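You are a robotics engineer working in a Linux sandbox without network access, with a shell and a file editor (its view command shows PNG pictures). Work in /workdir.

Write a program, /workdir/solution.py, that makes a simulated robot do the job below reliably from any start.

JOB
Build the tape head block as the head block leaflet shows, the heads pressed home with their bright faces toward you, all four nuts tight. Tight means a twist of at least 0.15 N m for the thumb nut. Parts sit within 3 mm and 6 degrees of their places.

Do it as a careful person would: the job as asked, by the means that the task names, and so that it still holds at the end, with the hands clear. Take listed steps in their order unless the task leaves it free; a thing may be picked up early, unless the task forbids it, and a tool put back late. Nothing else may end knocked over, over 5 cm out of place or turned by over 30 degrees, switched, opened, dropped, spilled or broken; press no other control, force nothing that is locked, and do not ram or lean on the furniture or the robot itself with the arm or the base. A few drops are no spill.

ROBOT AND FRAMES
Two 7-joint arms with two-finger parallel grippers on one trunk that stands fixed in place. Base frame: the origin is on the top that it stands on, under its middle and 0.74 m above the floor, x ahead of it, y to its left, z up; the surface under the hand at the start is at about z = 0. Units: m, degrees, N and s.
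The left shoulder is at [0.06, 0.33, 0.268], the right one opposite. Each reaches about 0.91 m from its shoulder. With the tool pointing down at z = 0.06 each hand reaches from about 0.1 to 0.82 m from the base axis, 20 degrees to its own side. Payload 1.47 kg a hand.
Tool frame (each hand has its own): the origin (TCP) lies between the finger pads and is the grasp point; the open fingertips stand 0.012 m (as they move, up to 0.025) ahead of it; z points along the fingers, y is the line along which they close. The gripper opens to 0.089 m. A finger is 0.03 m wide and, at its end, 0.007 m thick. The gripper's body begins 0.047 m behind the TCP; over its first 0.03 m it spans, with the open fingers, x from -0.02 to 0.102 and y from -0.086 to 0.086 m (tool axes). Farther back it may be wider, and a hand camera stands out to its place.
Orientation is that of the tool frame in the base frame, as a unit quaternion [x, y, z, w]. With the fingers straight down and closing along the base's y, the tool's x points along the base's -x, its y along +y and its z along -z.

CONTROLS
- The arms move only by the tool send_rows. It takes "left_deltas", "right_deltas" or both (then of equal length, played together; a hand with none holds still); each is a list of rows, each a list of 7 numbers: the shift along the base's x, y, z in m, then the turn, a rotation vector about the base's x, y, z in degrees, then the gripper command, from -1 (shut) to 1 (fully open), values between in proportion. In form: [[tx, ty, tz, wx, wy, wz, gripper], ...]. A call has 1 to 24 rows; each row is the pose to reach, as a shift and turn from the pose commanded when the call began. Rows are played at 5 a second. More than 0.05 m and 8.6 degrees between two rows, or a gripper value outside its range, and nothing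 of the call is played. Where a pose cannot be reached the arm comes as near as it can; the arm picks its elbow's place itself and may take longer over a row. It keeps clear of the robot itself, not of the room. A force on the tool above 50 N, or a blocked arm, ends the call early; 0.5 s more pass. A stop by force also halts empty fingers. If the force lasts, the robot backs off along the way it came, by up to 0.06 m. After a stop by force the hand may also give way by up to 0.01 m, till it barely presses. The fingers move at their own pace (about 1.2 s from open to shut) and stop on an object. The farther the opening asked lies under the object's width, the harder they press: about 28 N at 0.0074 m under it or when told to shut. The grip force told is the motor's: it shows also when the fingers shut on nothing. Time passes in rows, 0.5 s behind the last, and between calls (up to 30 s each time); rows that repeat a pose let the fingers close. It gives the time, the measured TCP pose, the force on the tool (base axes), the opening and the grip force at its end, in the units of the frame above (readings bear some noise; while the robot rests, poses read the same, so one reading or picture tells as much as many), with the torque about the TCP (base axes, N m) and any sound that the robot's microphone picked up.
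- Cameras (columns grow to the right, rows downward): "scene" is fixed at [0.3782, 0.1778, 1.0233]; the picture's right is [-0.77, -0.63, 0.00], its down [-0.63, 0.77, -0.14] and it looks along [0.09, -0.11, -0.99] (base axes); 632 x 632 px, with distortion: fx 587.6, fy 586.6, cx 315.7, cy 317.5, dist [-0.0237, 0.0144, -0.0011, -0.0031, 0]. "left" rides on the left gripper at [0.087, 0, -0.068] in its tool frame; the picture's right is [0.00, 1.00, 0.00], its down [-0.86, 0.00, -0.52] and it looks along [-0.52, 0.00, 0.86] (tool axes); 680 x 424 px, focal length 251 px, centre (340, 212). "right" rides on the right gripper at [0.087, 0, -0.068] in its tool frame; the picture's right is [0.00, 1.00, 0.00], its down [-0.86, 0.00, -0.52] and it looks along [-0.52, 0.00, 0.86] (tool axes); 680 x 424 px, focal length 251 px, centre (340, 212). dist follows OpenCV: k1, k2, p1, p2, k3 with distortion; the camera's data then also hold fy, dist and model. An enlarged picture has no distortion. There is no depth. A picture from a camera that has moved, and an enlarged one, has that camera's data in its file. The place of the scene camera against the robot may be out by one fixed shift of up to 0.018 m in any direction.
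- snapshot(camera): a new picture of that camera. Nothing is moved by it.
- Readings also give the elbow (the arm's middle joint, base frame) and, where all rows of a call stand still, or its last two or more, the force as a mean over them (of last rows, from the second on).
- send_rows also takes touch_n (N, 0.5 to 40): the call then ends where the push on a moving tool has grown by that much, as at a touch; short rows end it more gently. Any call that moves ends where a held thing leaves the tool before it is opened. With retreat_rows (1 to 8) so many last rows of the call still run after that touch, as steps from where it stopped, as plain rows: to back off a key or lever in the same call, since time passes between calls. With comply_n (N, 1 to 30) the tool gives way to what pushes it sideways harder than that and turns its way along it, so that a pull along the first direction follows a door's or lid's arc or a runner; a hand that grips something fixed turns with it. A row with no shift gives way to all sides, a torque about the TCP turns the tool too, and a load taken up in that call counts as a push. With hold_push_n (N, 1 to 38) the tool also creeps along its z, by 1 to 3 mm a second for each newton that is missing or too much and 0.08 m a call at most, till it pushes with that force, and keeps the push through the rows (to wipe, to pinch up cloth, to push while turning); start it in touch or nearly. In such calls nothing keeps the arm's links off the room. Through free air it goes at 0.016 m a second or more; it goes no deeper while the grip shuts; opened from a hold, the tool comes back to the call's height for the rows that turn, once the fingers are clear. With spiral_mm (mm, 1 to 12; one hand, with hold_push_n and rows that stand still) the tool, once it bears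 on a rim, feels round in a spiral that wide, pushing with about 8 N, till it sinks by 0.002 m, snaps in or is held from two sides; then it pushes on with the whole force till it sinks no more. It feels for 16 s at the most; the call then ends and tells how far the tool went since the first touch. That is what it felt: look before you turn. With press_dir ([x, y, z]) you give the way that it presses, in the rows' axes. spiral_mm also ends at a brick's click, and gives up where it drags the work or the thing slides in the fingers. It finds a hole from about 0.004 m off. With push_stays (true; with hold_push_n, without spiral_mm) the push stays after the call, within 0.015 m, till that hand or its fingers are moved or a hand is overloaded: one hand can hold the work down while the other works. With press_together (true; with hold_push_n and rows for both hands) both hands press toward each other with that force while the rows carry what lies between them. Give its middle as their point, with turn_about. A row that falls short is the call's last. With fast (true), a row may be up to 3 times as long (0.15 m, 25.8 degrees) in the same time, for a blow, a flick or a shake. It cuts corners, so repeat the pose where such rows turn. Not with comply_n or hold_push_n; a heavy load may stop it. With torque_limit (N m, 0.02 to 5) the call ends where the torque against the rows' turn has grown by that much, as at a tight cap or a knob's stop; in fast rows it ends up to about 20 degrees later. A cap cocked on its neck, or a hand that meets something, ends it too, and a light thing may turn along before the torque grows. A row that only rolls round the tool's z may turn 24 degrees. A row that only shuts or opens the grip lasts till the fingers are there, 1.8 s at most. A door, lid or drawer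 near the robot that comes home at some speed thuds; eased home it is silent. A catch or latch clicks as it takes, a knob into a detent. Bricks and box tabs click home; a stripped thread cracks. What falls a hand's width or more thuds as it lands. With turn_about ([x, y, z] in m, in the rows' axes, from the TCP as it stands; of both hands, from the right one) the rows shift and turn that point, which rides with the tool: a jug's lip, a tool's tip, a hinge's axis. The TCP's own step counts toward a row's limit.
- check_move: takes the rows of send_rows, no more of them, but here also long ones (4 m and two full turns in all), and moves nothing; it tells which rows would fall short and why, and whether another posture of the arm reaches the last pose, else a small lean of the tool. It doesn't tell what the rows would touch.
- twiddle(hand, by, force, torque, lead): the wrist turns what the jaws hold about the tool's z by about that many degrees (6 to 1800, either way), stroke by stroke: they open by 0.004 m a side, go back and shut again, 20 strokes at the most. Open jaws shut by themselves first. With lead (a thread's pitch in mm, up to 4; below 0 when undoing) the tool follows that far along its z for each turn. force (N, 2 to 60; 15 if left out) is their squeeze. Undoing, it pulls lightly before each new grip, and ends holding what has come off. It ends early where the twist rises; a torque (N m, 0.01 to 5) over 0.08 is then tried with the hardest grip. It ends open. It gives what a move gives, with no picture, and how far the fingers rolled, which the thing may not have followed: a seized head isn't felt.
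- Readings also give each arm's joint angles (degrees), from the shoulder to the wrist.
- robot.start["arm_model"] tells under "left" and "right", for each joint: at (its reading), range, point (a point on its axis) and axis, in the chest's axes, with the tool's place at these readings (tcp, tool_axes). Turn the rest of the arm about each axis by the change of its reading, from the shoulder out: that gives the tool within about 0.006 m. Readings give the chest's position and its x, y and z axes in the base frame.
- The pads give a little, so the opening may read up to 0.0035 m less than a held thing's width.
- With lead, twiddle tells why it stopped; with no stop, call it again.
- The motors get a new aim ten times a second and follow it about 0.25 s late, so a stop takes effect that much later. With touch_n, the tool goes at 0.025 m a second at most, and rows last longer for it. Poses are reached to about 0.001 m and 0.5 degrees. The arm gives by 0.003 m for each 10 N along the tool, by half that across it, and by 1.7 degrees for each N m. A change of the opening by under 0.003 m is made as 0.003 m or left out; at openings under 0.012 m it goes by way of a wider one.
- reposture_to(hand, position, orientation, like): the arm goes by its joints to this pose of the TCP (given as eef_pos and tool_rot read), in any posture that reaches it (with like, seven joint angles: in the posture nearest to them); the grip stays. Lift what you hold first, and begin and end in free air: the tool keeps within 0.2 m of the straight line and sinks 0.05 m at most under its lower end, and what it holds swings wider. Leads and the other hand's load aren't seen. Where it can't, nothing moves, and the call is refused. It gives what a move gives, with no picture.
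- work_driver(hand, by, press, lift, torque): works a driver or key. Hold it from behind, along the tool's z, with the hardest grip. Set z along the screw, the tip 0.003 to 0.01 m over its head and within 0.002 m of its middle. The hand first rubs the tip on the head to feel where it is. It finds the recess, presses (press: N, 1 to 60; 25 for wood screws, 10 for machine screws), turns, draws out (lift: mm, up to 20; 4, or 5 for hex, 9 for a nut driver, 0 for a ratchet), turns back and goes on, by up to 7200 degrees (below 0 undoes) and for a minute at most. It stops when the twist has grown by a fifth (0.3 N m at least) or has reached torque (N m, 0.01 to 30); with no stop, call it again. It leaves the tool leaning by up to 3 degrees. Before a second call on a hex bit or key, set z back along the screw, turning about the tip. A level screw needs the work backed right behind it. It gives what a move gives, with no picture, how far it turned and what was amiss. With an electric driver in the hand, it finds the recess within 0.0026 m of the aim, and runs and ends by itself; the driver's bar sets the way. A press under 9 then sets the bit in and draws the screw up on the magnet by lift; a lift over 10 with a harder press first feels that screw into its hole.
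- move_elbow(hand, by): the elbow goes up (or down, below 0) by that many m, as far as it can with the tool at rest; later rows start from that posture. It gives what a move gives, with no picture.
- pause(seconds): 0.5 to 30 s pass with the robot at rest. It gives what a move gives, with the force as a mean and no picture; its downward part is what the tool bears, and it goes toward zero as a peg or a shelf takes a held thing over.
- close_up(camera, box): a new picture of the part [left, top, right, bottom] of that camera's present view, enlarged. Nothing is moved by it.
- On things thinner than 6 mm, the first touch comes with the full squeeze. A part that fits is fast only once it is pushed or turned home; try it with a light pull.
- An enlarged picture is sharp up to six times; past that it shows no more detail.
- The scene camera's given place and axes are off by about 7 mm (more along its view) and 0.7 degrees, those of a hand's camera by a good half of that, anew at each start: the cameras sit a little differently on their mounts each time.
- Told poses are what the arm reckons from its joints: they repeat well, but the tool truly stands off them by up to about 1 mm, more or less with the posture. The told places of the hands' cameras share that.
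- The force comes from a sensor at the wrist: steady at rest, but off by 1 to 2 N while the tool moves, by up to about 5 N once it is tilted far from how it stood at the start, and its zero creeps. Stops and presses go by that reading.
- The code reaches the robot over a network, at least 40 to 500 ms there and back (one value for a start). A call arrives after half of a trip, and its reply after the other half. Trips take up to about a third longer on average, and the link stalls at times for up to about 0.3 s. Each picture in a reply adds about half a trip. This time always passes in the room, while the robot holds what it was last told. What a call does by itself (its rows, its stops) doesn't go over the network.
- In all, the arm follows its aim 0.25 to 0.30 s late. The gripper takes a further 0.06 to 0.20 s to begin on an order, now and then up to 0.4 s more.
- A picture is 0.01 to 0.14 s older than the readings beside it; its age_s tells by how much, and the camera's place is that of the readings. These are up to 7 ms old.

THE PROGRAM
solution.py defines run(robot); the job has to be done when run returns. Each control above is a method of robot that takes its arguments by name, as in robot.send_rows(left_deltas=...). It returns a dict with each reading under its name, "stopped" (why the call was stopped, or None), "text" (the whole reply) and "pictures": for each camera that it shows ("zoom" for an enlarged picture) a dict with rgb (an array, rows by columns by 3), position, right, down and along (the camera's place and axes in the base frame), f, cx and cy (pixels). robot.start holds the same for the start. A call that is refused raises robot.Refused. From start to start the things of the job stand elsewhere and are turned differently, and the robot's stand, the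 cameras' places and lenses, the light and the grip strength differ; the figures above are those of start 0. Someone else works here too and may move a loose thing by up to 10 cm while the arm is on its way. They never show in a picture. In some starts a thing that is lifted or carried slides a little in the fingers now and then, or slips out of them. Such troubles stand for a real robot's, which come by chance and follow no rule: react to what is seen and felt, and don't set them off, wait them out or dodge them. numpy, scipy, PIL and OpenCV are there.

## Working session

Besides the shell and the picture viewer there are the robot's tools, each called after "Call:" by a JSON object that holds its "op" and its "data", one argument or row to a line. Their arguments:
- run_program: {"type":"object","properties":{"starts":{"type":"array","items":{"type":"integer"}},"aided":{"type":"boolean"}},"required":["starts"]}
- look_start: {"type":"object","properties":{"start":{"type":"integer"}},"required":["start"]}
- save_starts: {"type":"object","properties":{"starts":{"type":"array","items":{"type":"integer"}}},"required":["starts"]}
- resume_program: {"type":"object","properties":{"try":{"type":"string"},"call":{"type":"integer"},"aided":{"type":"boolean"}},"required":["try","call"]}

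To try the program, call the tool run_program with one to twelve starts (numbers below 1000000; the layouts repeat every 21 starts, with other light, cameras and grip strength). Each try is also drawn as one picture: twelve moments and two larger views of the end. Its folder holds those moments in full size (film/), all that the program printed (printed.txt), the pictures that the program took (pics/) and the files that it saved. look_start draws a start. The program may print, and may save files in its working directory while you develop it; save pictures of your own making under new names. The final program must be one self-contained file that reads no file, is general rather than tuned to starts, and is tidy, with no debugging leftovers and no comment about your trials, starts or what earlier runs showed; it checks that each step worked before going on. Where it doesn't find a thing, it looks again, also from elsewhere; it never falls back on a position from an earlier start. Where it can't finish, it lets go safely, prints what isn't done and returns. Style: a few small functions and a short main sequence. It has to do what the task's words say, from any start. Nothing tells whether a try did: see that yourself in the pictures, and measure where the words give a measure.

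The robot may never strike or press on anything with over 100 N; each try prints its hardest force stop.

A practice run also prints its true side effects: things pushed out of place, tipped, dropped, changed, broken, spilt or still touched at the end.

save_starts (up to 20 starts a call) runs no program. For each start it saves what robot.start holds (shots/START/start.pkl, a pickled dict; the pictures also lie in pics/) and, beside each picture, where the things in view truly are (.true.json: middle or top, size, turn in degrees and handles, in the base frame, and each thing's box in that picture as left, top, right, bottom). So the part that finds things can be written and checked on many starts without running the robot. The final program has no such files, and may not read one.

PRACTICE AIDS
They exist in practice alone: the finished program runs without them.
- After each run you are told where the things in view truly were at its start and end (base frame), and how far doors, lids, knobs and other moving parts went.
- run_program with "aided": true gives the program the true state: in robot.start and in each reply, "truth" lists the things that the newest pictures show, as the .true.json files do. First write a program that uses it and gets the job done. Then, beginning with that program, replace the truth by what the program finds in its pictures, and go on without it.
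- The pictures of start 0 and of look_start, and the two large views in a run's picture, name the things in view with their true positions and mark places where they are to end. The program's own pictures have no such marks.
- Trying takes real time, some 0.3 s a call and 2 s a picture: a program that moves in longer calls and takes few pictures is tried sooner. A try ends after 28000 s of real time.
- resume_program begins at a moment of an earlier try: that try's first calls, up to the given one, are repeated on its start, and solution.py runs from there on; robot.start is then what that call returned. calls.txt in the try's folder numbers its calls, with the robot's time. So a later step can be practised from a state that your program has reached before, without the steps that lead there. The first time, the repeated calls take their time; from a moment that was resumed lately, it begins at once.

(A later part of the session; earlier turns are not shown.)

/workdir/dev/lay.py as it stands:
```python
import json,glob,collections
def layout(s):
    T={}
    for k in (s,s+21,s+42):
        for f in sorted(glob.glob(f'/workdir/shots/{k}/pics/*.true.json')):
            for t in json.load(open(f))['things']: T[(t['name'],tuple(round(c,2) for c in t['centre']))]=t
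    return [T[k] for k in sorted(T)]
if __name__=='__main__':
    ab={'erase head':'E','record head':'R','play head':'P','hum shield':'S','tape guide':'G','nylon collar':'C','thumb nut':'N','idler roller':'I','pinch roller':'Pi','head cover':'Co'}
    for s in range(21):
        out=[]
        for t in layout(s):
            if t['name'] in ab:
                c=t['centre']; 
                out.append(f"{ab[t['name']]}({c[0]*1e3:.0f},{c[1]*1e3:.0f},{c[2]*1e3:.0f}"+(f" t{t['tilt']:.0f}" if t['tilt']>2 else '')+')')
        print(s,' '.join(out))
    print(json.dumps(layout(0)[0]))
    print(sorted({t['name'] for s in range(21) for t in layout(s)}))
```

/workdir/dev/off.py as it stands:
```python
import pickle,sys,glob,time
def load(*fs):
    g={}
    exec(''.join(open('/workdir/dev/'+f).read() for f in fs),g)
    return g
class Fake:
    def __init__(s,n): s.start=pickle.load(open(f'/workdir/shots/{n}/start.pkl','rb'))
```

```bash
cd /workdir/dev; cat src/b_shapes.py src/c_view.py
```

```text
# ---------------------------------------------------------------- shapes

STRIPE = 120.3


def circle(r, corners=40, x=0, y=0):
    a = np.arange(corners) * 2 * np.pi / corners
    return np.column_stack([x + r * np.cos(a), y + r * np.sin(a)])


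def rectangle(width, depth, x=0, y=0):
    return np.array([(-1, -1), (1, -1), (1, 1), (-1, 1)]) * (width / 2, depth / 2) + (x, y)


def bowed(width, front, back, radius):
    """A rectangle whose front side is an arc."""
    a = np.linspace(-1, 1, 9) * np.arcsin(width / 2 / radius)
    arc = np.column_stack([radius * np.sin(a), front + radius * (1 - np.cos(a))])
    return np.vstack([arc, [(width / 2, back), (-width / 2, back)]])


class Shape:
    """Convex prisms and flat marks, kept as short pieces of edge for matching with pictures."""

    def __init__(self, step=2.0):
        self.step, self.edges, self.hollow = step, np.zeros((0, 14)), np.zeros((0, 3))
        self.solids, self.corners = [], []

    def edge(self, a, b, left, right, sharp=True):
        """Adds rows of: middle, direction, the normals of both faces, sharpness, length."""
        count = max(1, int(norm(b - a) / self.step + 0.4))
        self.edges = np.vstack([self.edges] + [
            np.r_[(a + (b - a) * (i + 0.5) / count) * MM, unit(b - a), left, right, sharp, norm(b - a) / count]
            for i in range(count)])

    def mark(self, outline, z, facing=Z):
        points = np.column_stack([outline, np.broadcast_to(z, len(outline))])
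        for a, b in zip(points, np.roll(points, -1, 0)):
            self.edge(a, b, facing, facing)
        return self

    def solid(self, outline, low, high):
        points = np.column_stack([outline, np.zeros(len(outline))])
        normals = unit(np.cross(np.roll(points, -1, 0) - points, Z))
        self.solids.append((np.vstack([normals, Z, -Z]), np.r_[(normals * points).sum(1), high, -low] * MM))
        self.corners.append(np.vstack([points + low * Z, points + high * Z]) * MM)
        return points, normals

    def prism(self, outline, low, high):
        points, normals = self.solid(outline, low, high)
        for a, b, n, before in zip(points, np.roll(points, -1, 0), normals, np.roll(normals, 1, 0)):
            self.edge(a + high * Z, b + high * Z, n, Z)
            self.edge(a + low * Z, b + low * Z, n, -Z)
            self.edge(a + low * Z, a + high * Z, n, before, sharp=n @ before < 0.9)
        return self

    def hides(self, points, eye):
        hidden = np.zeros(len(points), bool)
        for normals, offsets in self.solids:
            slope = (eye - points) @ normals.T + 1e-12
            t = (offsets - 0.15 * MM - points @ normals.T) / slope
            hidden |= np.where(slope < 0, t, 0).max(1, initial=0) < np.where(slope > 0, t, 1).min(1)
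        return hidden

    def seen_from(self, eye):
        """The visible edge pieces with their apparent lengths, shared out where pieces coincide."""
        ray = eye - self.edges[:, :3]
        left, right = (self.edges[:, 6:9] * ray).sum(1) > 0, (self.edges[:, 9:12] * ray).sum(1) > 0
        edges = self.edges[np.where(self.edges[:, 12] > 0, left | right, left ^ right)]
        edges = edges[~self.hides(edges[:, :3], eye)]
        spots, runs = np.cross(edges[:, :3], unit(eye)) / MM, np.cross(edges[:, 3:6], unit(eye))
        crowd = np.exp(-cdist(spots, spots, "sqeuclidean") / 3) * np.abs(runs @ runs.T) @ edges[:, 13] / 3.07
        slant = norm(runs, axis=1)
        edges[:, 13] *= slant / np.maximum(1, crowd / (slant + 1e-6))
        return edges

    @cache
    def seen_along(self, direction):
        return self.seen_from(0.3 * unit(direction))


def spool(radius, height, bore=3.3, waist=None, flange=0, hub=None):
    shape, top = Shape(), height / 2
    if waist:
        shape.prism(circle(radius), top - flange, top).prism(circle(radius), -top, flange - top)
        shape.prism(circle(waist), flange - top, top - flange)
    else:
        shape.prism(circle(radius), -top, top)
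    for side, ring in product((1, -1), [circle(bore, 16)] + ([circle(hub, 32)] if hub else [])):
        shape.mark(ring, side * top, side * Z)
    return shape


def nut_shape():
    shape = Shape().prism(circle(12.2), -3, 7).prism(circle(6.7, 24), -7, -3)
    return shape.mark(circle(2.8, 16), 7).mark(circle(2.8, 16), -7, -Z)


def head_shape():
    shape = Shape().prism(bowed(21.8, -10.3, 10.3, 15), -11, 11)
    return shape.prism(rectangle(14.6, 7.6, 0, 2.4), -19, -11).prism(bowed(16.3, -10.55, -6.5, 15), -7, 11.1)


def shield_shape():
    shape, (w, d, h), t = Shape(), (14, 13, 13.5), 1.7
    for outline, low in ((rectangle(2 * w, 2 * d), h - t), (rectangle(2 * w, t, 0, d - t / 2), -h),
                         (rectangle(t, 2 * d, w - t / 2), -h), (rectangle(t, 2 * d, t / 2 - w), -h)):
        shape.solid(outline, low, h)
    for s in (1, -1):
        for a, b, left, right in (
                ((w, -d, h), (w, d, h), X, Z), ((w, -d, -h), (w, d, -h), X, -Z),
                ((w, d, -h), (w, d, h), X, Y), ((w, -d, -h), (w, -d, h), X, -Y),
                ((0, d, h), (w, d, h), Y, Z), ((0, -d, h), (w, -d, h), -Y, Z), ((0, d, -h), (w, d, -h), Y, -Z),
                ((w - t, -d, -h), (w - t, -d, h - t), -X, -Y), ((0, -d, h - t), (w - t, -d, h - t), -Z, -Y),
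                ((w - t, -d, -h), (w - t, d - t, -h), -X, -Z), ((0, d - t, -h), (w - t, d - t, -h), -Y, -Z),
                ((w, -d, h - t), (w, d, h - t), X, X), ((0, d, h - t), (w, d, h - t), Y, Y),
                ((w - t, d, -h), (w - t, d, h - t), Y, Y)):
            shape.edge(*(np.array(v) * (s, 1, 1) for v in (a, b, left, right)))
    shape.hollow = np.array(list(product((-8, 0, 8), (-2, 3, 8), (-10, -5, 0, 5)))) * MM
    return shape


def cover_shape():
    shape = Shape(3).prism(rectangle(37.7, 199.4), -4, 4).mark(rectangle(6.4, STRIPE), 4.4)
    for y, side in product((84, -84), (1, -1)):
        shape.mark(circle(3.8, 12, 0, y), 4 * side, side * Z)
    return shape


def plate_shape():
    """Seen from the front, x runs to the right and y to the back; z = 0 is the top face."""
    shape = Shape(3).mark(rectangle(268.7, 119.4), 0).mark(rectangle(69.5, 11.55, 0, -47.15), 0.5)
    for x in (-44, 0, 44):
        shape.mark(rectangle(25.15, 5, x, 5.85), 0.5)
    return shape


PLATE = plate_shape()
LEAFLET = Shape(6).mark(rectangle(420, 125, 0, 62.5), (0, 0, 266, 266), unit((0, -266, 125)))


# ---------------------------------------------------------------- pictures

BINS, BORDER, CHANCE = 8, 40, 0.4


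def contrast(step, brightness):
    return np.tanh(step / (6 + 0.1 * brightness))


class View:
    """A picture with its camera's pose, and the means to compare shapes with it."""

    def __init__(self, picture, told, camera, focus, blockers=()):
        self.told, self.camera, self.focus, self.blockers = told, camera, focus, list(blockers)
        self.f, self.centre = picture["f"], np.array([picture["cx"], picture["cy"]]) - 0.5
        self.image = cv2.GaussianBlur(picture["rgb"].astype(np.float32), (0, 0), 0.8)
        self.size = np.array(self.image.shape[1::-1])

    @property
    def eye(self):
        return self.camera[:3, 3]

    def project(self, points, camera=None):
        local = apply(inv(self.camera if camera is None else camera), points)
        return self.f * local[..., :2] / local[..., 2:] + self.centre

    def scale(self, point):
        """Pixels to a millimetre at that point."""
        return self.f * MM / ((point - self.eye) @ self.camera[:3, 2])

    def shows(self, pixels, margin=3):
        return ((pixels > margin) & (pixels < self.size - 1 - margin)).all(-1)

    def sample(self, pixels):
        pixels = pixels.astype(np.float32)
        return cv2.remap(self.image, pixels[..., 0], pixels[..., 1], cv2.INTER_LINEAR,
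                         borderMode=cv2.BORDER_REPLICATE)

    def colour(self, shape, T):
        """The mean red, green and blue of the shape's body."""
        hull = cv2.convexHull(self.project(apply(T, shape.corners[0] * 0.8)).clip(0, self.size - 1).astype(np.int32))
        return self.image[cv2.fillConvexPoly(np.zeros(self.image.shape[:2], np.uint8), hull, 1) > 0].mean(0)

    def gloom(self, shape, T):
        """A score for how dark the shape's hollow is, where it can be seen."""
        points = shape.hollow[~shape.hides(shape.hollow, apply(inv(T), self.eye))]
        light = self.sample(self.project(apply(T, points))[None]).mean(2) if len(points) else np.zeros(0)
        return 3 * np.clip(np.log(0.25 * np.median(self.image[::8, ::8]) / (light + 1)), -1, 1).sum()

    def stripes(self):
        """For each thin bright line on a darker ground, the rays to its two ends."""
        size = int(16 * self.scale(self.focus))
        ridge = cv2.morphologyEx(np.log(self.image.mean(2) + 10), cv2.MORPH_TOPHAT, np.ones((size, size)))
        for level in (0.25, 0.5, 0.8):
            for contour in cv2.findContours(np.uint8(ridge > level), cv2.RETR_LIST, cv2.CHAIN_APPROX_NONE)[0]:
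                middle, sides, slope = cv2.minAreaRect(contour)
                if max(sides) > max(3 * size, 7 * min(sides)):
                    along = turn(Z, slope)[:2, np.argmax(sides)] * max(sides) / 2
                    ends = np.insert((middle + np.outer((1, -1), along) - self.centre) / self.f, 2, 1, axis=1)
                    yield unit(ends @ self.camera[:3, :3].T)

    def outline(self, shape, T):
        """The shape's visible edge pieces: points, pixels, picture normals, apparent lengths."""
        edges = shape.seen_from(apply(inv(T), self.eye))
        points = apply(T, edges[:, :3])
        pixels = self.project(points)
        along = self.project(points + 0.1 * MM * edges[:, 3:6] @ T[:3, :3].T) - pixels + 1e-9
        keep = self.shows(pixels)
        for blocker, place in self.blockers:
            keep &= ~blocker.hides(apply(inv(place), points), apply(inv(place), self.eye))
        return edges[keep, :3], pixels[keep], unit(along[keep])[:, ::-1] * (-1, 1), edges[keep, 13]

    def match(self, shape, T, reach):
        """For each visible edge piece: the best picture edge within reach (mm), its merit, its length."""
        points, pixels, normals, lengths = self.outline(shape, T)
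        if not len(points):
            return points, pixels, normals, lengths, lengths
        reach = max(1.3, reach * self.scale(T[:3, 3]))
        steps = np.arange(-int(reach) - 3, int(reach) + 4)
        lines = pixels[:, None] + steps[:, None] * normals[:, None]
        profile = sum(self.sample(lines + side * normals[:, None, ::-1] * (1, -1)) for side in (-2, 0, 2)) / 3
        slope = norm(profile[:, 2:] - profile[:, :-2], axis=2)
        peaks = (slope[:, 1:-1] >= slope[:, :-2]) & (slope[:, 1:-1] > slope[:, 2:])
        merit = peaks * contrast(slope[:, 1:-1], profile[:, 2:-2].mean(2)) * np.exp(-0.7 * (steps[2:-2] / reach) ** 2)
        rows, best = np.arange(len(points)), merit.argmax(1)
        a, b, c = (slope[rows, best + i] for i in range(3))
        offset = steps[best + 2] + np.clip(0.5 * (a - c) / np.minimum(a - 2 * b + c, -1e-6), -0.5, 0.5)
        return points, pixels + offset[:, None] * normals, normals, merit[rows, best], lengths

    @cached_property
    def edge_maps(self):
        """Coarse maps of edge evidence, one for each edge direction, and their cell size in pixels."""
        shrink = max(1.0, 0.5 * self.scale(self.focus))
        image = cv2.resize(self.image, None, fx=1 / shrink, fy=1 / shrink, interpolation=cv2.INTER_AREA)
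        gx, gy = (cv2.Sobel(image, cv2.CV_32F, dx, 1 - dx) / 4 for dx in (1, 0))
        tensor = ((gx + 1j * gy) ** 2).sum(2)
        step, heading = np.sqrt(np.abs(tensor)), np.angle(tensor) / 2
        strength = contrast(step, image.mean(2)) * (step > 0.8 * cv2.dilate(step, np.ones((3, 3))))
        maps = [cv2.dilate(strength * np.cos(heading - k * np.pi / BINS) ** 8, np.ones((3, 3))) for k in range(BINS)]
        maps = [cv2.resize(cv2.GaussianBlur(m, (0, 0), 0.8), None, fx=0.5, fy=0.5, interpolation=cv2.INTER_AREA)
                for m in maps]
        return np.pad(np.array(maps) - CHANCE, [(0, 0)] + [(BORDER, BORDER)] * 2), 2 * shrink

    def evidence(self, shape, poses, offsets):
        """A rough score, in mm of edge borne out, for each pose moved by each offset."""
        (maps, cell), middle = self.edge_maps, poses[0, :3, 3]
        eyes = np.einsum("nji,nj->ni", poses[:, :3, :3], self.eye - poses[:, :3, 3])
        seen = [shape.seen_along(tuple(d)) for d in np.rint(7 * unit(eyes)).tolist()]
        edges, rows = np.vstack(seen), np.repeat(np.arange(len(poses)), [len(s) for s in seen])
        points, tangents = np.einsum("nij,nkj->kni", poses[rows, :3, :3], edges[:, :6].reshape(-1, 2, 3))
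        pixels = self.project(points + poses[rows, :3, 3])
        along = self.project(points + poses[rows, :3, 3] + MM * tangents) - pixels
        bins = np.rint(np.arctan2(along[:, 0], -along[:, 1]) * BINS / np.pi).astype(int) % BINS
        u, v = np.rint((pixels + 0.5) / cell - 0.5 + BORDER).astype(int).T
        cells, columns = np.unique(np.ravel_multi_index((bins, v, u), maps.shape, mode="clip"), return_inverse=True)
        moves = np.rint((self.project(middle + offsets) - self.project(middle)) / cell) @ (1, maps.shape[2])
        moves, which = np.unique(moves.astype(int), return_inverse=True)
        table = sparse.csr_matrix((edges[:, 13].astype(np.float32), (rows, columns)), (len(poses), len(cells)))
        return (table @ maps.take(cells[:, None] + moves, mode="clip"))[:, which]


def lattice(reach, step, heights=(0,)):
    """Offsets on a grid given in mm."""
    line = np.arange(-int(reach / step), int(reach / step) + 1) * step
    return np.array(list(product(line, line, heights))) * MM


def search(shape, poses, views, offsets):
    """Each pose at its best offset, and its rough score there."""
    scores = sum(view.evidence(shape, poses, offsets) for view in views) / len(views)
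    poses = poses.copy()
    poses[:, :3, 3] += offsets[scores.argmax(1)]
    return poses, scores.max(1)


def robust_step(errors, matches, spread, scale, drift=0):
    """A Gauss-Newton step that shrugs off stray edges; spread limits how far unknowns drift."""
    count, weights = len(spread), np.concatenate([m[3] * m[4] / 2 for m in matches])
    start = errors(np.zeros(count))
    J = np.column_stack([(errors(1e-5 * e) - start) / 1e-5 for e in np.eye(count)])
    x, stiffness = np.zeros(count), np.asarray(spread) ** -2.0
    for _ in range(5):
        w = weights / (1 + ((start + J @ x) / scale) ** 2) ** 2
        x = -np.linalg.solve(J.T @ (J * w[:, None]) + np.diag(stiffness), J.T @ (w * start) + stiffness * drift)
    return x


def edge_errors(views, matches, T, cameras):
    return np.concatenate([((view.project(apply(T, points), camera) - pixels) * normals).sum(1)
                           for view, camera, (points, pixels, normals, *_) in zip(views, cameras, matches)])


def fit(shape, T, views, spread=(3, 3, 3, 5, 5, 5), reaches=(1.5, 1, 0.6, 0.4), axes=np.eye(4)):
    """The pose near T that suits the views; spread (mm, degrees) is taken along the given axes."""
    spread = np.r_[np.multiply(spread[:3], MM), np.radians(spread[3:])]
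    drift = np.zeros(6)
    for reach in reaches:
        matches, pivot = [view.match(shape, T, reach) for view in views], pose(axes, T[:3, 3])
        rest = inv(pivot) @ T
        x = robust_step(lambda x: edge_errors(views, matches, pivot @ nudge(x) @ rest, [None] * len(views)),
                        matches, spread, max(1, 0.5 * reach * views[0].scale(T[:3, 3])), drift)
        T, drift = pivot @ nudge(x) @ rest, drift + x
    return T


def agreement(shape, T, views):
    """How much of the shape's edge the views bear out: in mm above chance, and as a share."""
    poses = [fit(shape, T, [view], (1.5, 1.5, 1.5, 0.2, 0.2, 0.2), (2, 1.2, 0.8, 0.5)) for view in views]
    merit, lengths = np.hstack([view.match(shape, own, 0.5)[3:] for view, own in zip(views, poses)])
    score = (merit - CHANCE) @ lengths + sum(view.gloom(shape, T) for view in views)
    return score / len(views), merit @ lengths / (lengths.sum() + 1)


def find(shape, T, views, reach, swing, heights=(0,)):
    """The pose of a large level thing within reach (mm) and swing (degrees) of T."""
    for reach, step, yaws in ((reach, 4, np.arange(-swing, swing, 2)), (20, 2, range(-4, 5)), (8, 1, (-1, 0, 1))):
        found = [search(shape, T[None] @ turn(Z, yaw), views, lattice(reach, step, heights)) for yaw in yaws]
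        T, heights = max(found, key=lambda pair: pair[1][0])[0][0], np.divide(heights, 3)
    return fit(shape, T, views, (5, 5, 2, 0.01, 0.01, 2), (3, 2, 1))


def fit_plate(view, guess):
    """The plate's pose in one view, from a guess that may be out by a centimetre or two."""
    for reach in (24, 8, 3):
        ray = unit(guess[:3, 3] - view.eye) * MM
        poses = np.array([shift(depth * ray) @ guess @ turn(Z, yaw)
                          for depth, yaw in product(range(-16, 17, 2), np.arange(-3, 3.1, 0.6))])
        poses, scores = search(PLATE, poses, [view], lattice(reach, 1))
        guess = poses[scores.argmax()]
    return fit(PLATE, guess, [view], (5, 5, 5, 1, 1, 1), (1.5, 1.5, 1, 1, 0.5))


def fit_mount(views, plate):
    """The camera's error on its mount and the plate's pose, from views of the plate."""
    error, matches = np.eye(4), [view.match(PLATE, fit_plate(view, plate), 0.6) for view in views]
    for scale in (30, 10, 4, 2, 1, 1):
        x = robust_step(lambda x: edge_errors(views, matches, plate @ nudge(x[6:]),
                                              [view.told @ error @ nudge(x) for view in views]),
                        matches, [0.01] * 3 + [0.01] * 3 + [0.02] * 3 + [0.001, 0.001, 0.05], scale)
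        error, plate = error @ nudge(x), plate @ nudge(x[6:])
    return error, plate
```

```bash
cd /workdir/dev; cat dbg.py lab.py ed.py tr.sh py; ls /workdir; ls /workdir/tries 2>/dev/null | tail -30
```

```text
import pickle
np.set_printoptions(precision=4,suppress=True,linewidth=170)
def es(T): return f"{(T[:3,3]*1e3).round(1)} {Rotation.from_matrix(T[:3,:3]).as_euler('xyz',degrees=True).round(1)}"
def draw(v,items):
    im=np.ascontiguousarray(v.picture['rgb'][...,::-1])
    for shape,T in items:
        for u in v.outline(shape,T)[1]: cv2.circle(im,tuple(np.round(u*16).astype(int).tolist()),10,(0,255,0),-1,cv2.LINE_AA,4)
    return im
def tile(ims,cols,sc=0.7,out='/tmp/a.png'):
    ims=[cv2.resize(i,None,fx=sc,fy=sc,interpolation=cv2.INTER_AREA) for i in ims]
    H=max(i.shape[0] for i in ims);W=max(i.shape[1] for i in ims); M=np.zeros(((len(ims)+cols-1)//cols*H,cols*W,3),np.uint8)
    for k,i in enumerate(ims): M[k//cols*H:k//cols*H+i.shape[0],k%cols*W:k%cols*W+i.shape[1]]=i
    cv2.imwrite(out,M)
from off import *
import os
FILES=sorted(f[13:] for f in glob.glob('/workdir/dev/src/*.py'))+['dbg.py']
G=load(*FILES); globals().update({k:v for k,v in G.items() if not k.startswith('__')})
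from lay import layout
def data(s):
    LOG,truth,err,plate=pickle.load(open(sorted(glob.glob(f'/workdir/runs/*_start{s}/log.pkl'))[-1],'rb'))
    for l in LOG:
        p=l['picture']; told=shift(p['position'])@frame(p['along'],p['right'])
        l['view']=v=View(p,told,told@err,l['focus'],[(finger_shape(l['width']),told@inv(MOUNT))]); v.picture=p
    return LOG,plate
import json
KN={k.name:k for k in (ERASE,RECORD,PLAY,SHIELD,GUIDE,COLLAR,IDLER,PINCH,NUT,COVER)}
def rundir(s): return os.path.dirname(sorted(glob.glob(f'/workdir/runs/*_start{s}/log.pkl'))[-1]) if isinstance(s,int) else s
def logs(s):
    d=rundir(s); LOG=pickle.load(open(d+'/log.pkl','rb'))
    fs=sorted(glob.glob(d+'/pics/*_zoom.png'),key=lambda f:int(os.path.basename(f).split('_')[0]))
    for l,f in zip(LOG,fs): l['file']=f
    return LOG
def vw(l,blockers=True,but=None):
    p=json.load(open(l['file'][:-3]+'json')); p['rgb']=np.ascontiguousarray(cv2.imread(l['file'])[...,::-1])
    v=View(p,l['told'],l['camera'],l['focus'],[(finger_shape(l['width']),l['told']@inv(MOUNT))]); v.picture=p
    if blockers: v.blockers+=[(KN[n].shape,T) for n,T in l['loose']+l['fitted'] if 0.006<norm(T[:3,3]-l['focus'])<0.13]
    return v
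def between(LOG,a,b): return [l for l in LOG if a<l['n']<=b]
def mk(start,L,n):
    l=[x for x in L if x['n']==n][0]
    room=Room(); room.plate=l['plate']; room.leaflet=l['plate']@shift((0,0.24,-0.03))
    room.loose=[Thing(KN[a],T) for a,T in l['loose']]; room.fitted=[Thing(KN[a],T) for a,T in l['fitted']]
    arm=Arm(Fake(start%21),l['arm'],1 if l['arm']=='left' else -1); arm.tool=l['told']@inv(MOUNT); arm.aim=arm.tool.copy(); arm.joints=l['joints']; arm.width=arm.opening=l['width']
    return room,arm,l
def sub(f,a,b):
    s=open('/workdir/dev/src/'+f).read(); assert s.count(a)==1,(f,a,s.count(a)); open('/workdir/dev/src/'+f,'w').write(s.replace(a,b))
def cut(f,a,b,new):
    s=open('/workdir/dev/src/'+f).read(); i=s.index(a); j=s.index(b,i) if b else len(s); open('/workdir/dev/src/'+f,'w').write(s[:i]+new+s[j:])
#!/bin/sh
# tr.sh start [from call] [to call]
f=$(ls -d /workdir/runs/*_start$1/trace.txt | tail -1)
awk -v a=${2:-0} -v b=${3:-99999} '{ if (match($0,/^\[[0-9]+/)) n=substr($0,2,RLENGTH-1)+0; if (n>=a && n<=b) print }' $f | grep -v -E "agree follow|changed by as much|gripped" | sed -E 's/ r[0-9]+( c[0-9]+)?\]/]/; s/  +/ /g; s/, /,/g; s/send_rows //; s/the (left|right) tool went since the first touch/went/; s/stopped in row [0-9]+ \((left|right) hand\)://; s/it sank and bears again.*/sank/' | cut -c1-${4:-150}
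#!/bin/sh
# runs a script (or stdin) with the lab on the path
cd /workdir/dev; OMP_NUM_THREADS=1 PYTHONPATH=/workdir/dev:$PYTHONPATH exec python "$@"
dev
dump.py
pics
runs
shots
solution.py
start0
```

```bash
cd /workdir/dev; ls /workdir/runs | tail -14; for s in 288 278 274; do echo == $s; grep -E '\?|again|!' /workdir/runs/025*_start$s/trace.txt | cut -c1-420 | head -14; done
```

```text
023_start246
024_start246
025_start274
025_start275
025_start277
025_start278
025_start282
025_start284
025_start285
025_start286
025_start287
025_start288
025_start291
025_start292
== 288
[284 782s r1644 c198]    > send_rows {'hold_push_n': 20, 'spiral_mm': 3} the left tool went since the first touch: [-0.0007, -0.0001, -0.0067] | heard: snap | stopped in row 5 (left hand): it sank and bears again, or is held from two sides F [0.0, -2.0, -1.0]
[345 931s r1902 c214]    > send_rows {'hold_push_n': 20, 'spiral_mm': 3} the left tool went since the first touch: [-0.0003, -0.0001, -0.0067] | heard: snap | stopped in row 5 (left hand): it sank and bears again, or is held from two sides F [0.0, -1.0, 0.0]
[369 985s r1978 c218]    ? right hand out of reach, approached as far as the arm can: row 1 (row 1: the arm is stretched; short by 0.02 m and 0.0 degrees) [15.9, 81.2, 18.1, 18.5, 4.7, 59.5, 141.2]
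[372 991s r1988 c218]    ? right hand out of reach, approached as far as the arm can: row 2 (row 2: joint 4 at its end (1 is at the shoulder); short by 0.017 m and 7.0 degrees) [33.5, 81.1, 130.8, -3.7, -133.6, 81.8, 123.7]
[374 993s r1992 c218]    ? right hand out of reach, approached as far as the arm can: row 1 (row 1: joint 4 at its end (1 is at the shoulder); short by 0.01 m and 4.0 degrees) [33.4, 79.7, 151.5, -3.7, -156.0, 82.8, 121.7]
[375 994s r1994 c218]    ? right hand out of reach, approached as far as the arm can: row 3 (row 3: joint 4 at its end (1 is at the shoulder); short by 0.027 m and 0.0 degrees) [34.3, 84.7, 140.1, -4.0, -144.6, 78.2, 122.1]
[377 996s r2000 c218]   again [724.8  56.7  55.8] [-165.1    3.8  -89.5] -> [546.2 170.2  52.7] [180.  -56.5 -15. ] [33.0, 86.0, 163.0, -4.0, -167.0, 76.0, 122.0] [[59.0, 53.0, 0.0, 80.0, -73.0, 57.0, 123.0]]
[378 998s r2007 c218]    ? right hand out of reach, approached as far as the arm can: row 4 (row 4: joint 4 at its end (1 is at the shoulder); short by 0.009 m and 3.0 degrees) [37.8, 82.4, 140.6, -4.0, -151.7, 83.0, 118.4]
[380 1000s r2011 c218]    ? right hand out of reach, approached as far as the arm can: row 1 (row 1: joint 4 at its end (1 is at the shoulder); short by 0.008 m and 3.0 degrees) [38.6, 82.3, 146.1, -3.9, -159.4, 83.9, 117.0]
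[382 1002s r2015 c218]    ? right hand out of reach, approached as far as the arm can: row 1 (row 1: joint 4 at its end (1 is at the shoulder); short by 0.009 m and 3.0 degrees) [39.4, 81.9, 153.6, -4.0, -168.8, 84.1, 115.7]
[383 1003s r2019 c218]   again [693.6  83.5  49.6] [-163.6   -9.1  -78.7] -> [546.2 170.2  52.7] [180.  -56.5 -15. ] [40.0, 87.0, 140.0, -3.0, -155.0, 80.0, 117.0] [[59.0, 53.0, 0.0, 80.0, -73.0, 57.0, 123.0]]
[385 1006s r2031 c218]    ? right hand out of reach, approached as far as the arm can: row 3 (row 3: joint 4 at its end (1 is at the shoulder); short by 0.007 m and 3.0 degrees) [41.8, 83.4, 130.9, -3.3, -148.7, 85.2, 114.7]
[387 1008s r2035 c218]    ? right hand out of reach, approached as far as the arm can: row 1 (row 1: joint 4 at its end (1 is at the shoulder); short by 0.008 m and 3.0 degrees) [41.8, 82.7, 150.9, -3.5, -170.4, 85.5, 113.2]
[389 1010s r2039 c218]    ? right hand out of reach, approached as far as the arm can: row 1 (row 1: joint 4 at its end (1 is at the shoulder); short by 0.014 m and 5.0 degrees) [42.5, 82.8, 150.1, -3.3, -170.8, 85.9, 112.5]
== 278
[295 772s r1652 c189]    > send_rows {'hold_push_n': 20, 'spiral_mm': 3} the left tool went since the first touch: [-0.0007, 0.0002, -0.0068] | heard: snap | stopped in row 5 (left hand): it sank and bears again, or is held from two sides F [1.0, -1.0, 0.0]
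[334 855s r1787 c198]   ! stopped in row 10 (left hand): the held thing left the tool
Trying again: stopped in row 10 (left hand): the held thing left the tool.
[379 968s r2000 c216]    > send_rows {'hold_push_n': 20, 'spiral_mm': 3} the left tool went since the first touch: [-0.0021, 0.0, -0.0068] | heard: snap | stopped in row 5 (left hand): it sank and bears again, or is held from two sides F [0.0, 0.0, -0.0]
[399 1016s r2070 c219]   ! stopped in row 4 (left hand): the held thing left the tool
Trying again: stopped in row 4 (left hand): the held thing left the tool.
[439 1113s r2220 c236]   ! stopped in row 11 (left hand): the held thing left the tool
Trying again: stopped in row 11 (left hand): the held thing left the tool.
[447 1132s r2251 c241]    ? left hand out of reach, approached as far as the arm can: row 8 (row 8: joint 6, 7 at its end (1 is at the shoulder); short by 0.005 m and 2.0 degrees) [-2.3, 66.9, 68.9, 57.6, 115.7, -94.6, -175.1]
[447 1132s r2251 c241]   again [555.2 169.9 147.9] [-174.2    8.1  -44.5] -> [561.5 176.   98.7] [180.  15. -60.] [-2.0, 67.0, 69.0, 58.0, 116.0, -95.0, -175.0] [[21.0, 27.0, 0.0, 101.0, -10.0, 64.0, -34.0]]
[449 1134s r2253 c241]    ? left hand out of reach, approached as far as the arm can: row 2 (row 2: joint 6, 7 at its end (1 is at the shoulder); short by 0.014 m and 5.0 degrees) [-2.8, 66.8, 68.8, 58.7, 115.7, -94.1, -175.2]
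[449 1134s r2253 c241]   again [554.7 170.8 146. ] [-174.3    8.1  -45.1] -> [561.5 176.   98.7] [180.  15. -60.] [-3.0, 67.0, 69.0, 59.0, 116.0, -94.0, -175.0] [[21.0, 27.0, 0.0, 101.0, -10.0, 64.0, -34.0]]
[451 1137s r2256 c241]    ? left hand out of reach, approached as far as the arm can: row 2 (row 2: joint 6, 7 at its end (1 is at the shoulder); short by 0.014 m and 5.0 degrees) [-2.4, 67.1, 68.6, 58.3, 115.5, -94.4, -175.6]
[451 1137s r2256 c241]   ! the left hand did not get where it was sent
== 274
[289 806s r1717 c215]    > send_rows {'hold_push_n': 20, 'spiral_mm': 3} the left tool went since the first touch: [0.0002, 0.0, -0.0065] | heard: snap | stopped in row 5 (left hand): it sank and bears again, or is held from two sides F [0.0, -1.0, 2.0]
[333 906s r1904 c226]    > send_rows {'hold_push_n': 20, 'spiral_mm': 3} the left tool went since the first touch: [-0.0005, 0.0002, -0.0067] | heard: snap | stopped in row 5 (left hand): it sank and bears again, or is held from two sides F [-0.0, -0.0, 1.0]
[351 951s r1972 c229]    ? left hand out of reach, approached as far as the arm can: row 1 (row 1: the arm is stretched; short by 0.03 m and 0.0 degrees) [29.6, 80.0, 8.3, 20.4, -37.6, 65.9, -124.8]
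[352 952s r1973 c229]   again [785.4   2.3  60.8] [ 172.3   30.4 -168.3] -> [576.6 180.   53.3] [-180.   -56.5 -120. ] [30.0, 80.0, 6.0, 24.0, -36.0, 62.0, -123.0] [[-2.0, 50.0, 0.0, 83.0, 45.0, 87.0, -142.0]]
[377 1012s r2092 c236]    > send_rows {'hold_push_n': 20, 'spiral_mm': 3} the left tool went since the first touch: [-0.001, 0.0, -0.0069] | heard: snap | stopped in row 5 (left hand): it sank and bears again, or is held from two sides F [-0.0, -1.0, 0.0]
[476 1238s r2507 c259]    > send_rows {'hold_push_n': 10, 'spiral_mm': 3} the left tool went since the first touch: [-0.0011, 0.0009, -0.037] | stopped in row 5 (left hand): it sank and bears again, or is held from two sides F [-1.0, -1.0, 2.0]
[560 1426s r2885 c278]    > send_rows {'hold_push_n': 10, 'spiral_mm': 3} the left tool went since the first touch: [0.0008, -0.0001, -0.0093] | stopped in row 5 (left hand): it sank and bears again, or is held from two sides F [-1.0, -1.0, 1.0]
[674 1668s r3367 c312]    > send_rows {'hold_push_n': 10, 'spiral_mm': 3} the left tool went since the first touch: [-0.0007, -0.0001, -0.0032] | stopped in row 5 (left hand): it sank and bears again, or is held from two sides F [-1.0, -1.0, 0.0]
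```

```bash
cd /workdir/dev; cat /workdir/runs/02[2-5]*/trace.txt | grep twiddle | sed -E 's/^\[[^]]*\] +> //; s/F \[.*//' | sed -E 's/[0-9]+(\.[0-9]+)? degrees/N deg/g; s/in [0-9]+ strokes/in N strokes/' | cut -c1-260 | sort | uniq -c | sort -rn | head -30
```

```text
     19 twiddle {'by': 1080, 'force': 15, 'torque': 0.3, 'lead': 1.0} fingers rolled: 1080.0 | strokes: 7 
     15 twiddle {'by': 1080, 'force': 15, 'torque': 0.3, 'lead': 1.0} fingers rolled: 900.0 | strokes: 6 
      8 twiddle {'by': 1080, 'force': 15, 'torque': 0.23, 'lead': 1.0} fingers rolled: 1.0 | strokes: 2 | stopped: the twist at the wrist rose to the torque asked for 
      7 twiddle {'by': 1080, 'force': 15, 'torque': 0.3, 'lead': 1.0} fingers rolled: 980.0 | strokes: 6 
      6 twiddle {'by': 1080, 'force': 15, 'torque': 0.3, 'lead': 1.0} fingers rolled: 930.0 | strokes: 6 
      5 twiddle {'by': 1080, 'force': 15, 'torque': 0.3, 'lead': 1.0} fingers rolled: 910.0 | strokes: 6 
      4 twiddle {'by': 1080, 'force': 15, 'torque': 0.3, 'lead': 1.0} fingers rolled: 970.0 | strokes: 6 
      4 twiddle {'by': 1080, 'force': 15, 'torque': 0.3, 'lead': 1.0} fingers rolled: 940.0 | strokes: 6 
      3 twiddle {'by': 1080, 'force': 15, 'torque': 0.3, 'lead': 1.0} fingers rolled: 990.0 | strokes: 7 
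      3 twiddle {'by': 1080, 'force': 15, 'torque': 0.3, 'lead': 1.0} fingers rolled: 950.0 | strokes: 6 
      3 twiddle {'by': 1080, 'force': 15, 'torque': 0.3, 'lead': 1.0} fingers rolled: 920.0 | strokes: 6 
      3 twiddle {'by': 1080, 'force': 15, 'torque': 0.3, 'lead': 1.0} fingers rolled: 1030.0 | strokes: 7 
      2 twiddle {'by': 1080, 'force': 15, 'torque': 0.3, 'lead': 1.0} fingers rolled: 337.0 | strokes: 5 | stopped: the twist at the wrist rose to the torque asked for 
      2 twiddle {'by': 1080, 'force': 15, 'torque': 0.3, 'lead': 1.0} fingers rolled: 1070.0 | strokes: 7 
      2 twiddle {'by': 1080, 'force': 15, 'torque': 0.3, 'lead': 1.0} fingers rolled: 1020.0 | strokes: 7 
      1 twiddle {'by': 1080, 'force': 15, 'torque': 0.3, 'lead': 1.0} stopped: the force on the tool changed by as much as was asked 
      1 twiddle {'by': 1080, 'force': 15, 'torque': 0.3, 'lead': 1.0} fingers rolled: 868.0 | strokes: 7 
      1 twiddle {'by': 1080, 'force': 15, 'torque': 0.3, 'lead': 1.0} fingers rolled: 855.0 | strokes: 8 
      1 twiddle {'by': 1080, 'force': 15, 'torque': 0.3, 'lead': 1.0} fingers rolled: 850.0 | strokes: 6 | stopped: the grip shut on nothing 
      1 twiddle {'by': 1080, 'force': 15, 'torque': 0.3, 'lead': 1.0} fingers rolled: 782.0 | strokes: 7 | stopped: it turns too hard, or the strokes slip, at about 0.22 N m 
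      1 twiddle {'by': 1080, 'force': 15, 'torque': 0.3, 'lead': 1.0} fingers rolled: 720.0 | strokes: 6 
      1 twiddle {'by': 1080, 'force': 15, 'torque': 0.3, 'lead': 1.0} fingers rolled: 688.0 | strokes: 8 
      1 twiddle {'by': 1080, 'force': 15, 'torque': 0.3, 'lead': 1.0} fingers rolled: 674.0 | strokes: 7 
      1 twiddle {'by': 1080, 'force': 15, 'torque': 0.3, 'lead': 1.0} fingers rolled: 58.0 | strokes: 4 | stopped: the twist at the wrist rose to the torque asked for 
      1 twiddle {'by': 1080, 'force': 15, 'torque': 0.3, 'lead': 1.0} fingers rolled: 558.0 | strokes: 8 
      1 twiddle {'by': 1080, 'force': 15, 'torque': 0.3, 'lead': 1.0} fingers rolled: 540.0 | strokes: 7 
      1 twiddle {'by': 1080, 'force': 15, 'torque': 0.3, 'lead': 1.0} fingers rolled: 507.0 | strokes: 5 | stopped: the twist at the wrist rose to the torque asked for 
      1 twiddle {'by': 1080, 'force': 15, 'torque': 0.3, 'lead': 1.0} fingers rolled: 496.0 | strokes: 8 | stopped: the twist at the wrist rose to the torque asked for 
      1 twiddle {'by': 1080, 'force': 15, 'torque': 0.3, 'lead': 1.0} fingers rolled: 496.0 | strokes: 7 | stopped: the twist at the wrist rose to the torque asked for 
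      1 twiddle {'by': 1080, 'force': 15, 'torque': 0.3, 'lead': 1.0} fingers rolled: 496.0 | strokes: 6 
```

```bash
cd /workdir/dev; for s in 277 282 286 292 274; do echo == $s; grep -E 'twiddle|DONE thumb|Trying|PICK thumb|entered|pushed' /workdir/runs/025*_start$s/trace.txt | sed -n '/DONE pinch/,$p;/twiddle/,$p' | sed -E "s/ r[0-9]+ c[0-9]+//; s/\{'by': 1080, 'force': 15, //; s/, 'lead': 1.0\}//; s/the twist at the wrist rose to the torque asked for/TORQUE/" | cut -c1-170 | uniq | head -34; done
```

```text
== 277
[707 1718s]    > twiddle 'torque': 0.3 fingers rolled: 1080.0 | strokes: 7 F [1.0, 0.0, -0.0]
[708 1781s]    > twiddle 'torque': 0.3 fingers rolled: 1000.0 | strokes: 7 F [1.0, 0.0, 0.0]
[709 1830s]    > twiddle 'torque': 0.3 fingers rolled: 258.0 | strokes: 5 | stopped: TORQUE F [1.0, 0.0, 0.0]
[709 1830s]   pushed [-0.3, 0.1, 1.3]
[720 1850s] DONE thumb nut
[720 1850s] PICK thumb nut left cost -2.8 w24/24 tilt 0 camz 0.00 s 0 d -1.0 put None
[733 1887s]   entered [-0.3, 0.2, 7.2]
[734 1949s]    > twiddle 'torque': 0.3 fingers rolled: 980.0 | strokes: 6 F [1.0, 0.0, -0.0]
[735 2012s]    > twiddle 'torque': 0.3 fingers rolled: 900.0 | strokes: 6 F [1.0, 0.0, 0.0]
[736 2079s]    > twiddle 'torque': 0.3 fingers rolled: 900.0 | strokes: 6 F [1.0, 0.0, 0.0]
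[737 2101s]    > twiddle 'torque': 0.23 fingers rolled: 20.0 | strokes: 2 | stopped: TORQUE F [1.0, 0.0, 0.0]
[737 2101s]   pushed [-0.8, 0.5, 2.5]
[747 2124s] DONE thumb nut
[747 2124s] PICK thumb nut right cost -1.4 w24/24 tilt 0 camz -0.00 s 0 d -1.0 put None
[768 2173s]   entered [-0.6, -0.8, 4.3]
[769 2237s]    > twiddle 'torque': 0.3 fingers rolled: 1080.0 | strokes: 7 F [1.0, 0.0, 0.0]
[770 2300s]    > twiddle 'torque': 0.3 fingers rolled: 970.0 | strokes: 6 F [1.0, 0.0, 0.0]
[771 2340s]    > twiddle 'torque': 0.3 fingers rolled: 320.0 | strokes: 4 | stopped: TORQUE F [1.0, 0.0, -0.0]
[771 2340s]   pushed [-1.0, -0.2, 0.3]
[793 2369s] DONE thumb nut
[793 2369s] PICK thumb nut right cost -1.4 w24/24 tilt 0 camz -0.00 s -0 d -1.0 put None
[811 2398s]   entered [0.4, -0.7, 5.3]
[812 2462s]    > twiddle 'torque': 0.3 fingers rolled: 1080.0 | strokes: 7 F [1.0, 0.0, 0.0]
[813 2525s]    > twiddle 'torque': 0.3 fingers rolled: 990.0 | strokes: 7 F [1.0, 1.0, 0.0]
[814 2599s]    > twiddle 'torque': 0.3 fingers rolled: 782.0 | strokes: 7 | stopped: it turns too hard, or the strokes slip, at about 0.22 N m F [1.0, 1.0, 0.0]
[814 2599s]   pushed [-0.4, -0.4, 0.3]
Trying again: the thumb nut is not home.
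[839 2636s] PICK thumb nut left cost -2.1 w24/24 tilt 0 camz -0.00 s 0 d -1.0 put None
[847 2711s]    > twiddle 'torque': 0.3 stopped: the force on the tool changed by as much as was asked F [0.0, 2.0, 2.0]
Trying again: the thumb nut is not home.
[858 2732s] PICK thumb nut left cost 1.7 w24/24 tilt 0 camz -0.00 s -0 d -1.0 put None
Trying again: the thumb nut did not come up.
Trying again: no thumb nut can be found.
== 282
[777 1867s]    > twiddle 'torque': 0.3 fingers rolled: 1080.0 | strokes: 7 F [-1.0, 1.0, -1.0]
[778 1908s]    > twiddle 'torque': 0.3 fingers rolled: 332.0 | strokes: 4 | stopped: the grip shut on nothing F [-1.0, 0.0, -1.0]
[778 1908s]   pushed [-3.5, 0.7, 9.3]
Trying again: the thumb nut is not home.
[792 1942s] PICK thumb nut left cost -2.4 w24/24 tilt 0 camz -0.00 s 0 d -1.0 put None
[799 2037s]    > twiddle 'torque': 0.3 fingers rolled: 855.0 | strokes: 8 F [-1.0, 0.0, -1.0]
[800 2049s]    > twiddle 'torque': 0.3 fingers rolled: 1.0 | strokes: 2 | stopped: TORQUE F [-1.0, 0.0, -1.0]
[811 2075s] DONE thumb nut
[811 2075s] PICK thumb nut left cost -2.8 w24/24 tilt 0 camz -0.00 s -0 d -1.0 put None
[823 2108s]   entered [-0.3, 0.4, 7.5]
[824 2169s]    > twiddle 'torque': 0.3 fingers rolled: 940.0 | strokes: 6 F [-1.0, 0.0, -1.0]
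[825 2231s]    > twiddle 'torque': 0.3 fingers rolled: 940.0 | strokes: 6 F [-1.0, 0.0, -1.0]
[826 2277s]    > twiddle 'torque': 0.3 fingers rolled: 337.0 | strokes: 5 | stopped: TORQUE F [-1.0, 0.0, -1.0]
[826 2277s]   pushed [-0.3, 1.3, 2.9]
[835 2293s] DONE thumb nut
[835 2293s] PICK thumb nut right cost -1.2 w24/24 tilt 0 camz 0.00 s 0 d -1.0 put None
[855 2330s]   entered [-0.4, 0.2, 7.7]
[856 2394s]    > twiddle 'torque': 0.3 fingers rolled: 1080.0 | strokes: 7 F [-1.0, 0.0, -1.0]
[857 2456s]    > twiddle 'torque': 0.3 fingers rolled: 980.0 | strokes: 6 F [-1.0, 0.0, -1.0]
[858 2492s]    > twiddle 'torque': 0.3 fingers rolled: 136.0 | strokes: 4 | stopped: TORQUE F [-1.0, 0.0, -1.0]
[858 2492s]   pushed [0.8, -1.5, 3.2]
[877 2517s] DONE thumb nut
[877 2517s] PICK thumb nut right cost -0.6 w24/24 tilt 0 camz -0.00 s -0 d -1.0 put None
[893 2543s]   entered [-0.4, 0.1, 6.4]
[894 2606s]    > twiddle 'torque': 0.3 fingers rolled: 1020.0 | strokes: 7 F [-1.0, 0.0, -1.0]
[895 2668s]    > twiddle 'torque': 0.3 fingers rolled: 900.0 | strokes: 6 F [-0.0, -0.0, -1.0]
[896 2714s]    > twiddle 'torque': 0.3 fingers rolled: 253.0 | strokes: 5 | stopped: TORQUE F [-1.0, 0.0, -1.0]
[896 2714s]   pushed [-1.1, -0.4, -0.4]
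[913 2735s] DONE thumb nut
== 286
[672 1878s]    > twiddle 'torque': 0.3 fingers rolled: 1080.0 | strokes: 7 F [0.0, -1.0, -0.0]
[673 1942s]    > twiddle 'torque': 0.3 fingers rolled: 970.0 | strokes: 6 F [1.0, -1.0, -0.0]
[674 1975s]    > twiddle 'torque': 0.3 fingers rolled: 146.0 | strokes: 3 | stopped: TORQUE F [1.0, -0.0, -0.0]
[674 1975s]   pushed [-2.8, -1.2, 1.5]
[686 2004s] DONE thumb nut
[686 2004s] PICK thumb nut left cost -3.3 w24/24 tilt 0 camz 0.00 s 0 d -1.0 put None
[697 2040s]   entered [-0.5, 0.7, 7.2]
[698 2110s]    > twiddle 'torque': 0.3 fingers rolled: 868.0 | strokes: 7 F [1.0, -1.0, -0.0]
[699 2175s]    > twiddle 'torque': 0.3 fingers rolled: 1030.0 | strokes: 7 F [1.0, -1.0, -0.0]
[700 2239s]    > twiddle 'torque': 0.3 fingers rolled: 443.0 | strokes: 6 | stopped: the grip shut on nothing F [1.0, -1.0, -0.0]
[700 2239s]   pushed [2.3, 2.0, 4.3]
Trying again: the thumb nut is not home.
[716 2271s] PICK thumb nut left cost -2.1 w24/24 tilt 0 camz 0.00 s -0 d -1.0 put None
[723 2362s]    > twiddle 'torque': 0.3 fingers rolled: 688.0 | strokes: 8 F [1.0, -0.0, -0.0]
[724 2395s]    > twiddle 'torque': 0.3 fingers rolled: 58.0 | strokes: 4 | stopped: TORQUE F [1.0, -0.0, -0.0]
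[733 2413s] DONE thumb nut
[733 2413s] PICK thumb nut right cost -1.4 w24/24 tilt 0 camz -0.00 s 0 d -1.0 put None
[754 2458s]   entered [-0.5, -0.9, 4.6]
[755 2522s]    > twiddle 'torque': 0.3 fingers rolled: 1040.0 | strokes: 7 F [1.0, -0.0, -0.0]
[756 2584s]    > twiddle 'torque': 0.3 fingers rolled: 900.0 | strokes: 6 F [1.0, -0.0, -0.0]
[757 2659s]    > twiddle 'torque': 0.3 fingers rolled: 438.0 | strokes: 8 | stopped: TORQUE F [0.0, -1.0, -0.0]
[757 2659s]   pushed [-1.4, -0.7, 0.4]
[781 2698s] DONE thumb nut
[781 2698s] PICK thumb nut left cost 4.4 w24/24 tilt 45 camz 0.71 s -12 d 2.5 put 45
[809 2770s] PICK thumb nut left cost -3.4 w24/24 tilt 0 camz -0.00 s 0 d -1.0 put None
[820 2795s]   entered [0.7, 0.4, 4.4]
[821 2860s]    > twiddle 'torque': 0.3 fingers rolled: 1080.0 | strokes: 7 F [0.0, -0.0, -0.0]
[822 2922s]    > twiddle 'torque': 0.3 fingers rolled: 930.0 | strokes: 6 F [1.0, -0.0, -0.0]
[823 2958s]    > twiddle 'torque': 0.3 fingers rolled: 206.0 | strokes: 4 | stopped: TORQUE F [0.0, -0.0, -0.0]
[823 2958s]   pushed [-2.5, 0.4, -1.6]
[833 2981s] DONE thumb nut
== 292
[754 1906s]    > twiddle 'torque': 0.3 fingers rolled: 980.0 | strokes: 6 F [-1.0, 0.0, -1.0]
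[755 1969s]    > twiddle 'torque': 0.3 fingers rolled: 900.0 | strokes: 6 F [-1.0, 0.0, -1.0]
[756 2005s]    > twiddle 'torque': 0.3 fingers rolled: 309.0 | strokes: 4 | stopped: TORQUE F [-1.0, 1.0, -1.0]
[756 2005s]   pushed [-0.1, 2.3, 0.6]
[768 2031s] DONE thumb nut
[768 2031s] PICK thumb nut left cost -3.3 w24/24 tilt 0 camz 0.00 s -0 d -1.0 put None
[782 2079s]   entered [0.7, 1.1, 6.3]
[783 2143s]    > twiddle 'torque': 0.3 fingers rolled: 1080.0 | strokes: 7 F [-1.0, 0.0, -0.0]
[784 2206s]    > twiddle 'torque': 0.3 fingers rolled: 1010.0 | strokes: 7 F [-2.0, 0.0, -1.0]
[785 2240s]    > twiddle 'torque': 0.3 fingers rolled: 112.0 | strokes: 4 | stopped: TORQUE F [-1.0, 0.0, -1.0]
[785 2240s]   pushed [-0.4, 0.6, 0.8]
[797 2266s] DONE thumb nut
[797 2266s] PICK thumb nut right cost -1.4 w24/24 tilt 0 camz -0.00 s 0 d -1.0 put None
[816 2304s]   entered [-0.3, -0.5, 6.9]
[817 2366s]    > twiddle 'torque': 0.3 fingers rolled: 970.0 | strokes: 6 F [-2.0, 0.0, -2.0]
[818 2439s]    > twiddle 'torque': 0.3 fingers rolled: 850.0 | strokes: 6 | stopped: the grip shut on nothing F [-2.0, 0.0, -2.0]
[818 2439s]   pushed [-0.3, 0.6, 6.9]
Trying again: the thumb nut is not home.
[846 2480s] PICK thumb nut left cost -2.2 w24/24 tilt 0 camz -0.00 s -0 d -1.0 put None
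[853 2526s]    > twiddle 'torque': 0.3 fingers rolled: 311.0 | strokes: 4 | stopped: TORQUE F [-2.0, 1.0, -1.0]
[863 2544s] DONE thumb nut
[863 2544s] PICK thumb nut left cost 3.2 w24/24 tilt 30 camz 0.50 s -8 d 2.5 put 30
[881 2585s] PICK thumb nut left cost -3.4 w24/24 tilt 0 camz -0.00 s 0 d -1.0 put None
[894 2613s]   entered [-0.1, 0.7, 7.2]
[895 2674s]    > twiddle 'torque': 0.3 fingers rolled: 930.0 | strokes: 6 F [-2.0, 1.0, -2.0]
[896 2735s]    > twiddle 'torque': 0.3 fingers rolled: 910.0 | strokes: 6 F [-2.0, 1.0, -2.0]
[897 2781s]    > twiddle 'torque': 0.3 fingers rolled: 337.0 | strokes: 5 | stopped: TORQUE F [-2.0, 1.0, -1.0]
[897 2781s]   pushed [-1.0, 0.3, 0.8]
[907 2805s] DONE thumb nut
== 274
[675 1732s]    > twiddle 'torque': 0.3 fingers rolled: 1080.0 | strokes: 7 F [0.0, -1.0, 0.0]
[676 1795s]    > twiddle 'torque': 0.3 fingers rolled: 980.0 | strokes: 6 F [-0.0, -1.0, 0.0]
[677 1858s]    > twiddle 'torque': 0.3 fingers rolled: 496.0 | strokes: 6 F [0.0, -1.0, 0.0]
[678 1870s]    > twiddle 'torque': 0.23 fingers rolled: 1.0 | strokes: 2 | stopped: TORQUE F [0.0, -1.0, 0.0]
[678 1870s]   pushed [-1.2, 0.5, 4.6]
[690 1899s] DONE thumb nut
[690 1899s] PICK thumb nut left cost -3.4 w24/24 tilt 0 camz 0.00 s 0 d -1.0 put None
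[701 1927s]   entered [0.1, -0.2, 7.5]
[702 1992s]    > twiddle 'torque': 0.3 fingers rolled: 1080.0 | strokes: 7 F [0.0, -1.0, 0.0]
[703 2054s]    > twiddle 'torque': 0.3 fingers rolled: 920.0 | strokes: 6 F [0.0, -1.0, 0.0]
[704 2092s]    > twiddle 'torque': 0.3 fingers rolled: 282.0 | strokes: 4 | stopped: TORQUE F [0.0, -0.0, 0.0]
[704 2092s]   pushed [-1.4, 0.8, 3.1]
[715 2114s] DONE thumb nut
[715 2114s] PICK thumb nut right cost -1.3 w24/24 tilt 0 camz -0.00 s -0 d -1.0 put None
[737 2157s]   entered [-0.6, 0.4, 6.6]
[738 2222s]    > twiddle 'torque': 0.3 fingers rolled: 1080.0 | strokes: 7 F [0.0, -1.0, 0.0]
[739 2284s]    > twiddle 'torque': 0.3 fingers rolled: 920.0 | strokes: 6 F [0.0, -0.0, 1.0]
[740 2356s]    > twiddle 'torque': 0.3 fingers rolled: 419.0 | strokes: 8 F [0.0, -0.0, 1.0]
[741 2368s]    > twiddle 'torque': 0.23 fingers rolled: 1.0 | strokes: 2 | stopped: TORQUE F [0.0, -0.0, 1.0]
[741 2368s]   pushed [-0.3, -0.6, -1.8]
[762 2396s] DONE thumb nut
[762 2396s] PICK thumb nut right cost -1.4 w24/24 tilt 0 camz -0.00 s 0 d -1.0 put None
[777 2424s]   entered [0.2, -0.2, 6.4]
[778 2488s]    > twiddle 'torque': 0.3 fingers rolled: 1020.0 | strokes: 7 F [0.0, -1.0, 1.0]
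[779 2550s]    > twiddle 'torque': 0.3 fingers rolled: 900.0 | strokes: 6 F [0.0, -1.0, 1.0]
[780 2621s]    > twiddle 'torque': 0.3 fingers rolled: 496.0 | strokes: 8 | stopped: TORQUE F [0.0, -1.0, 1.0]
[780 2621s]   pushed [-1.0, -0.0, -1.8]
[798 2646s] DONE thumb nut
```

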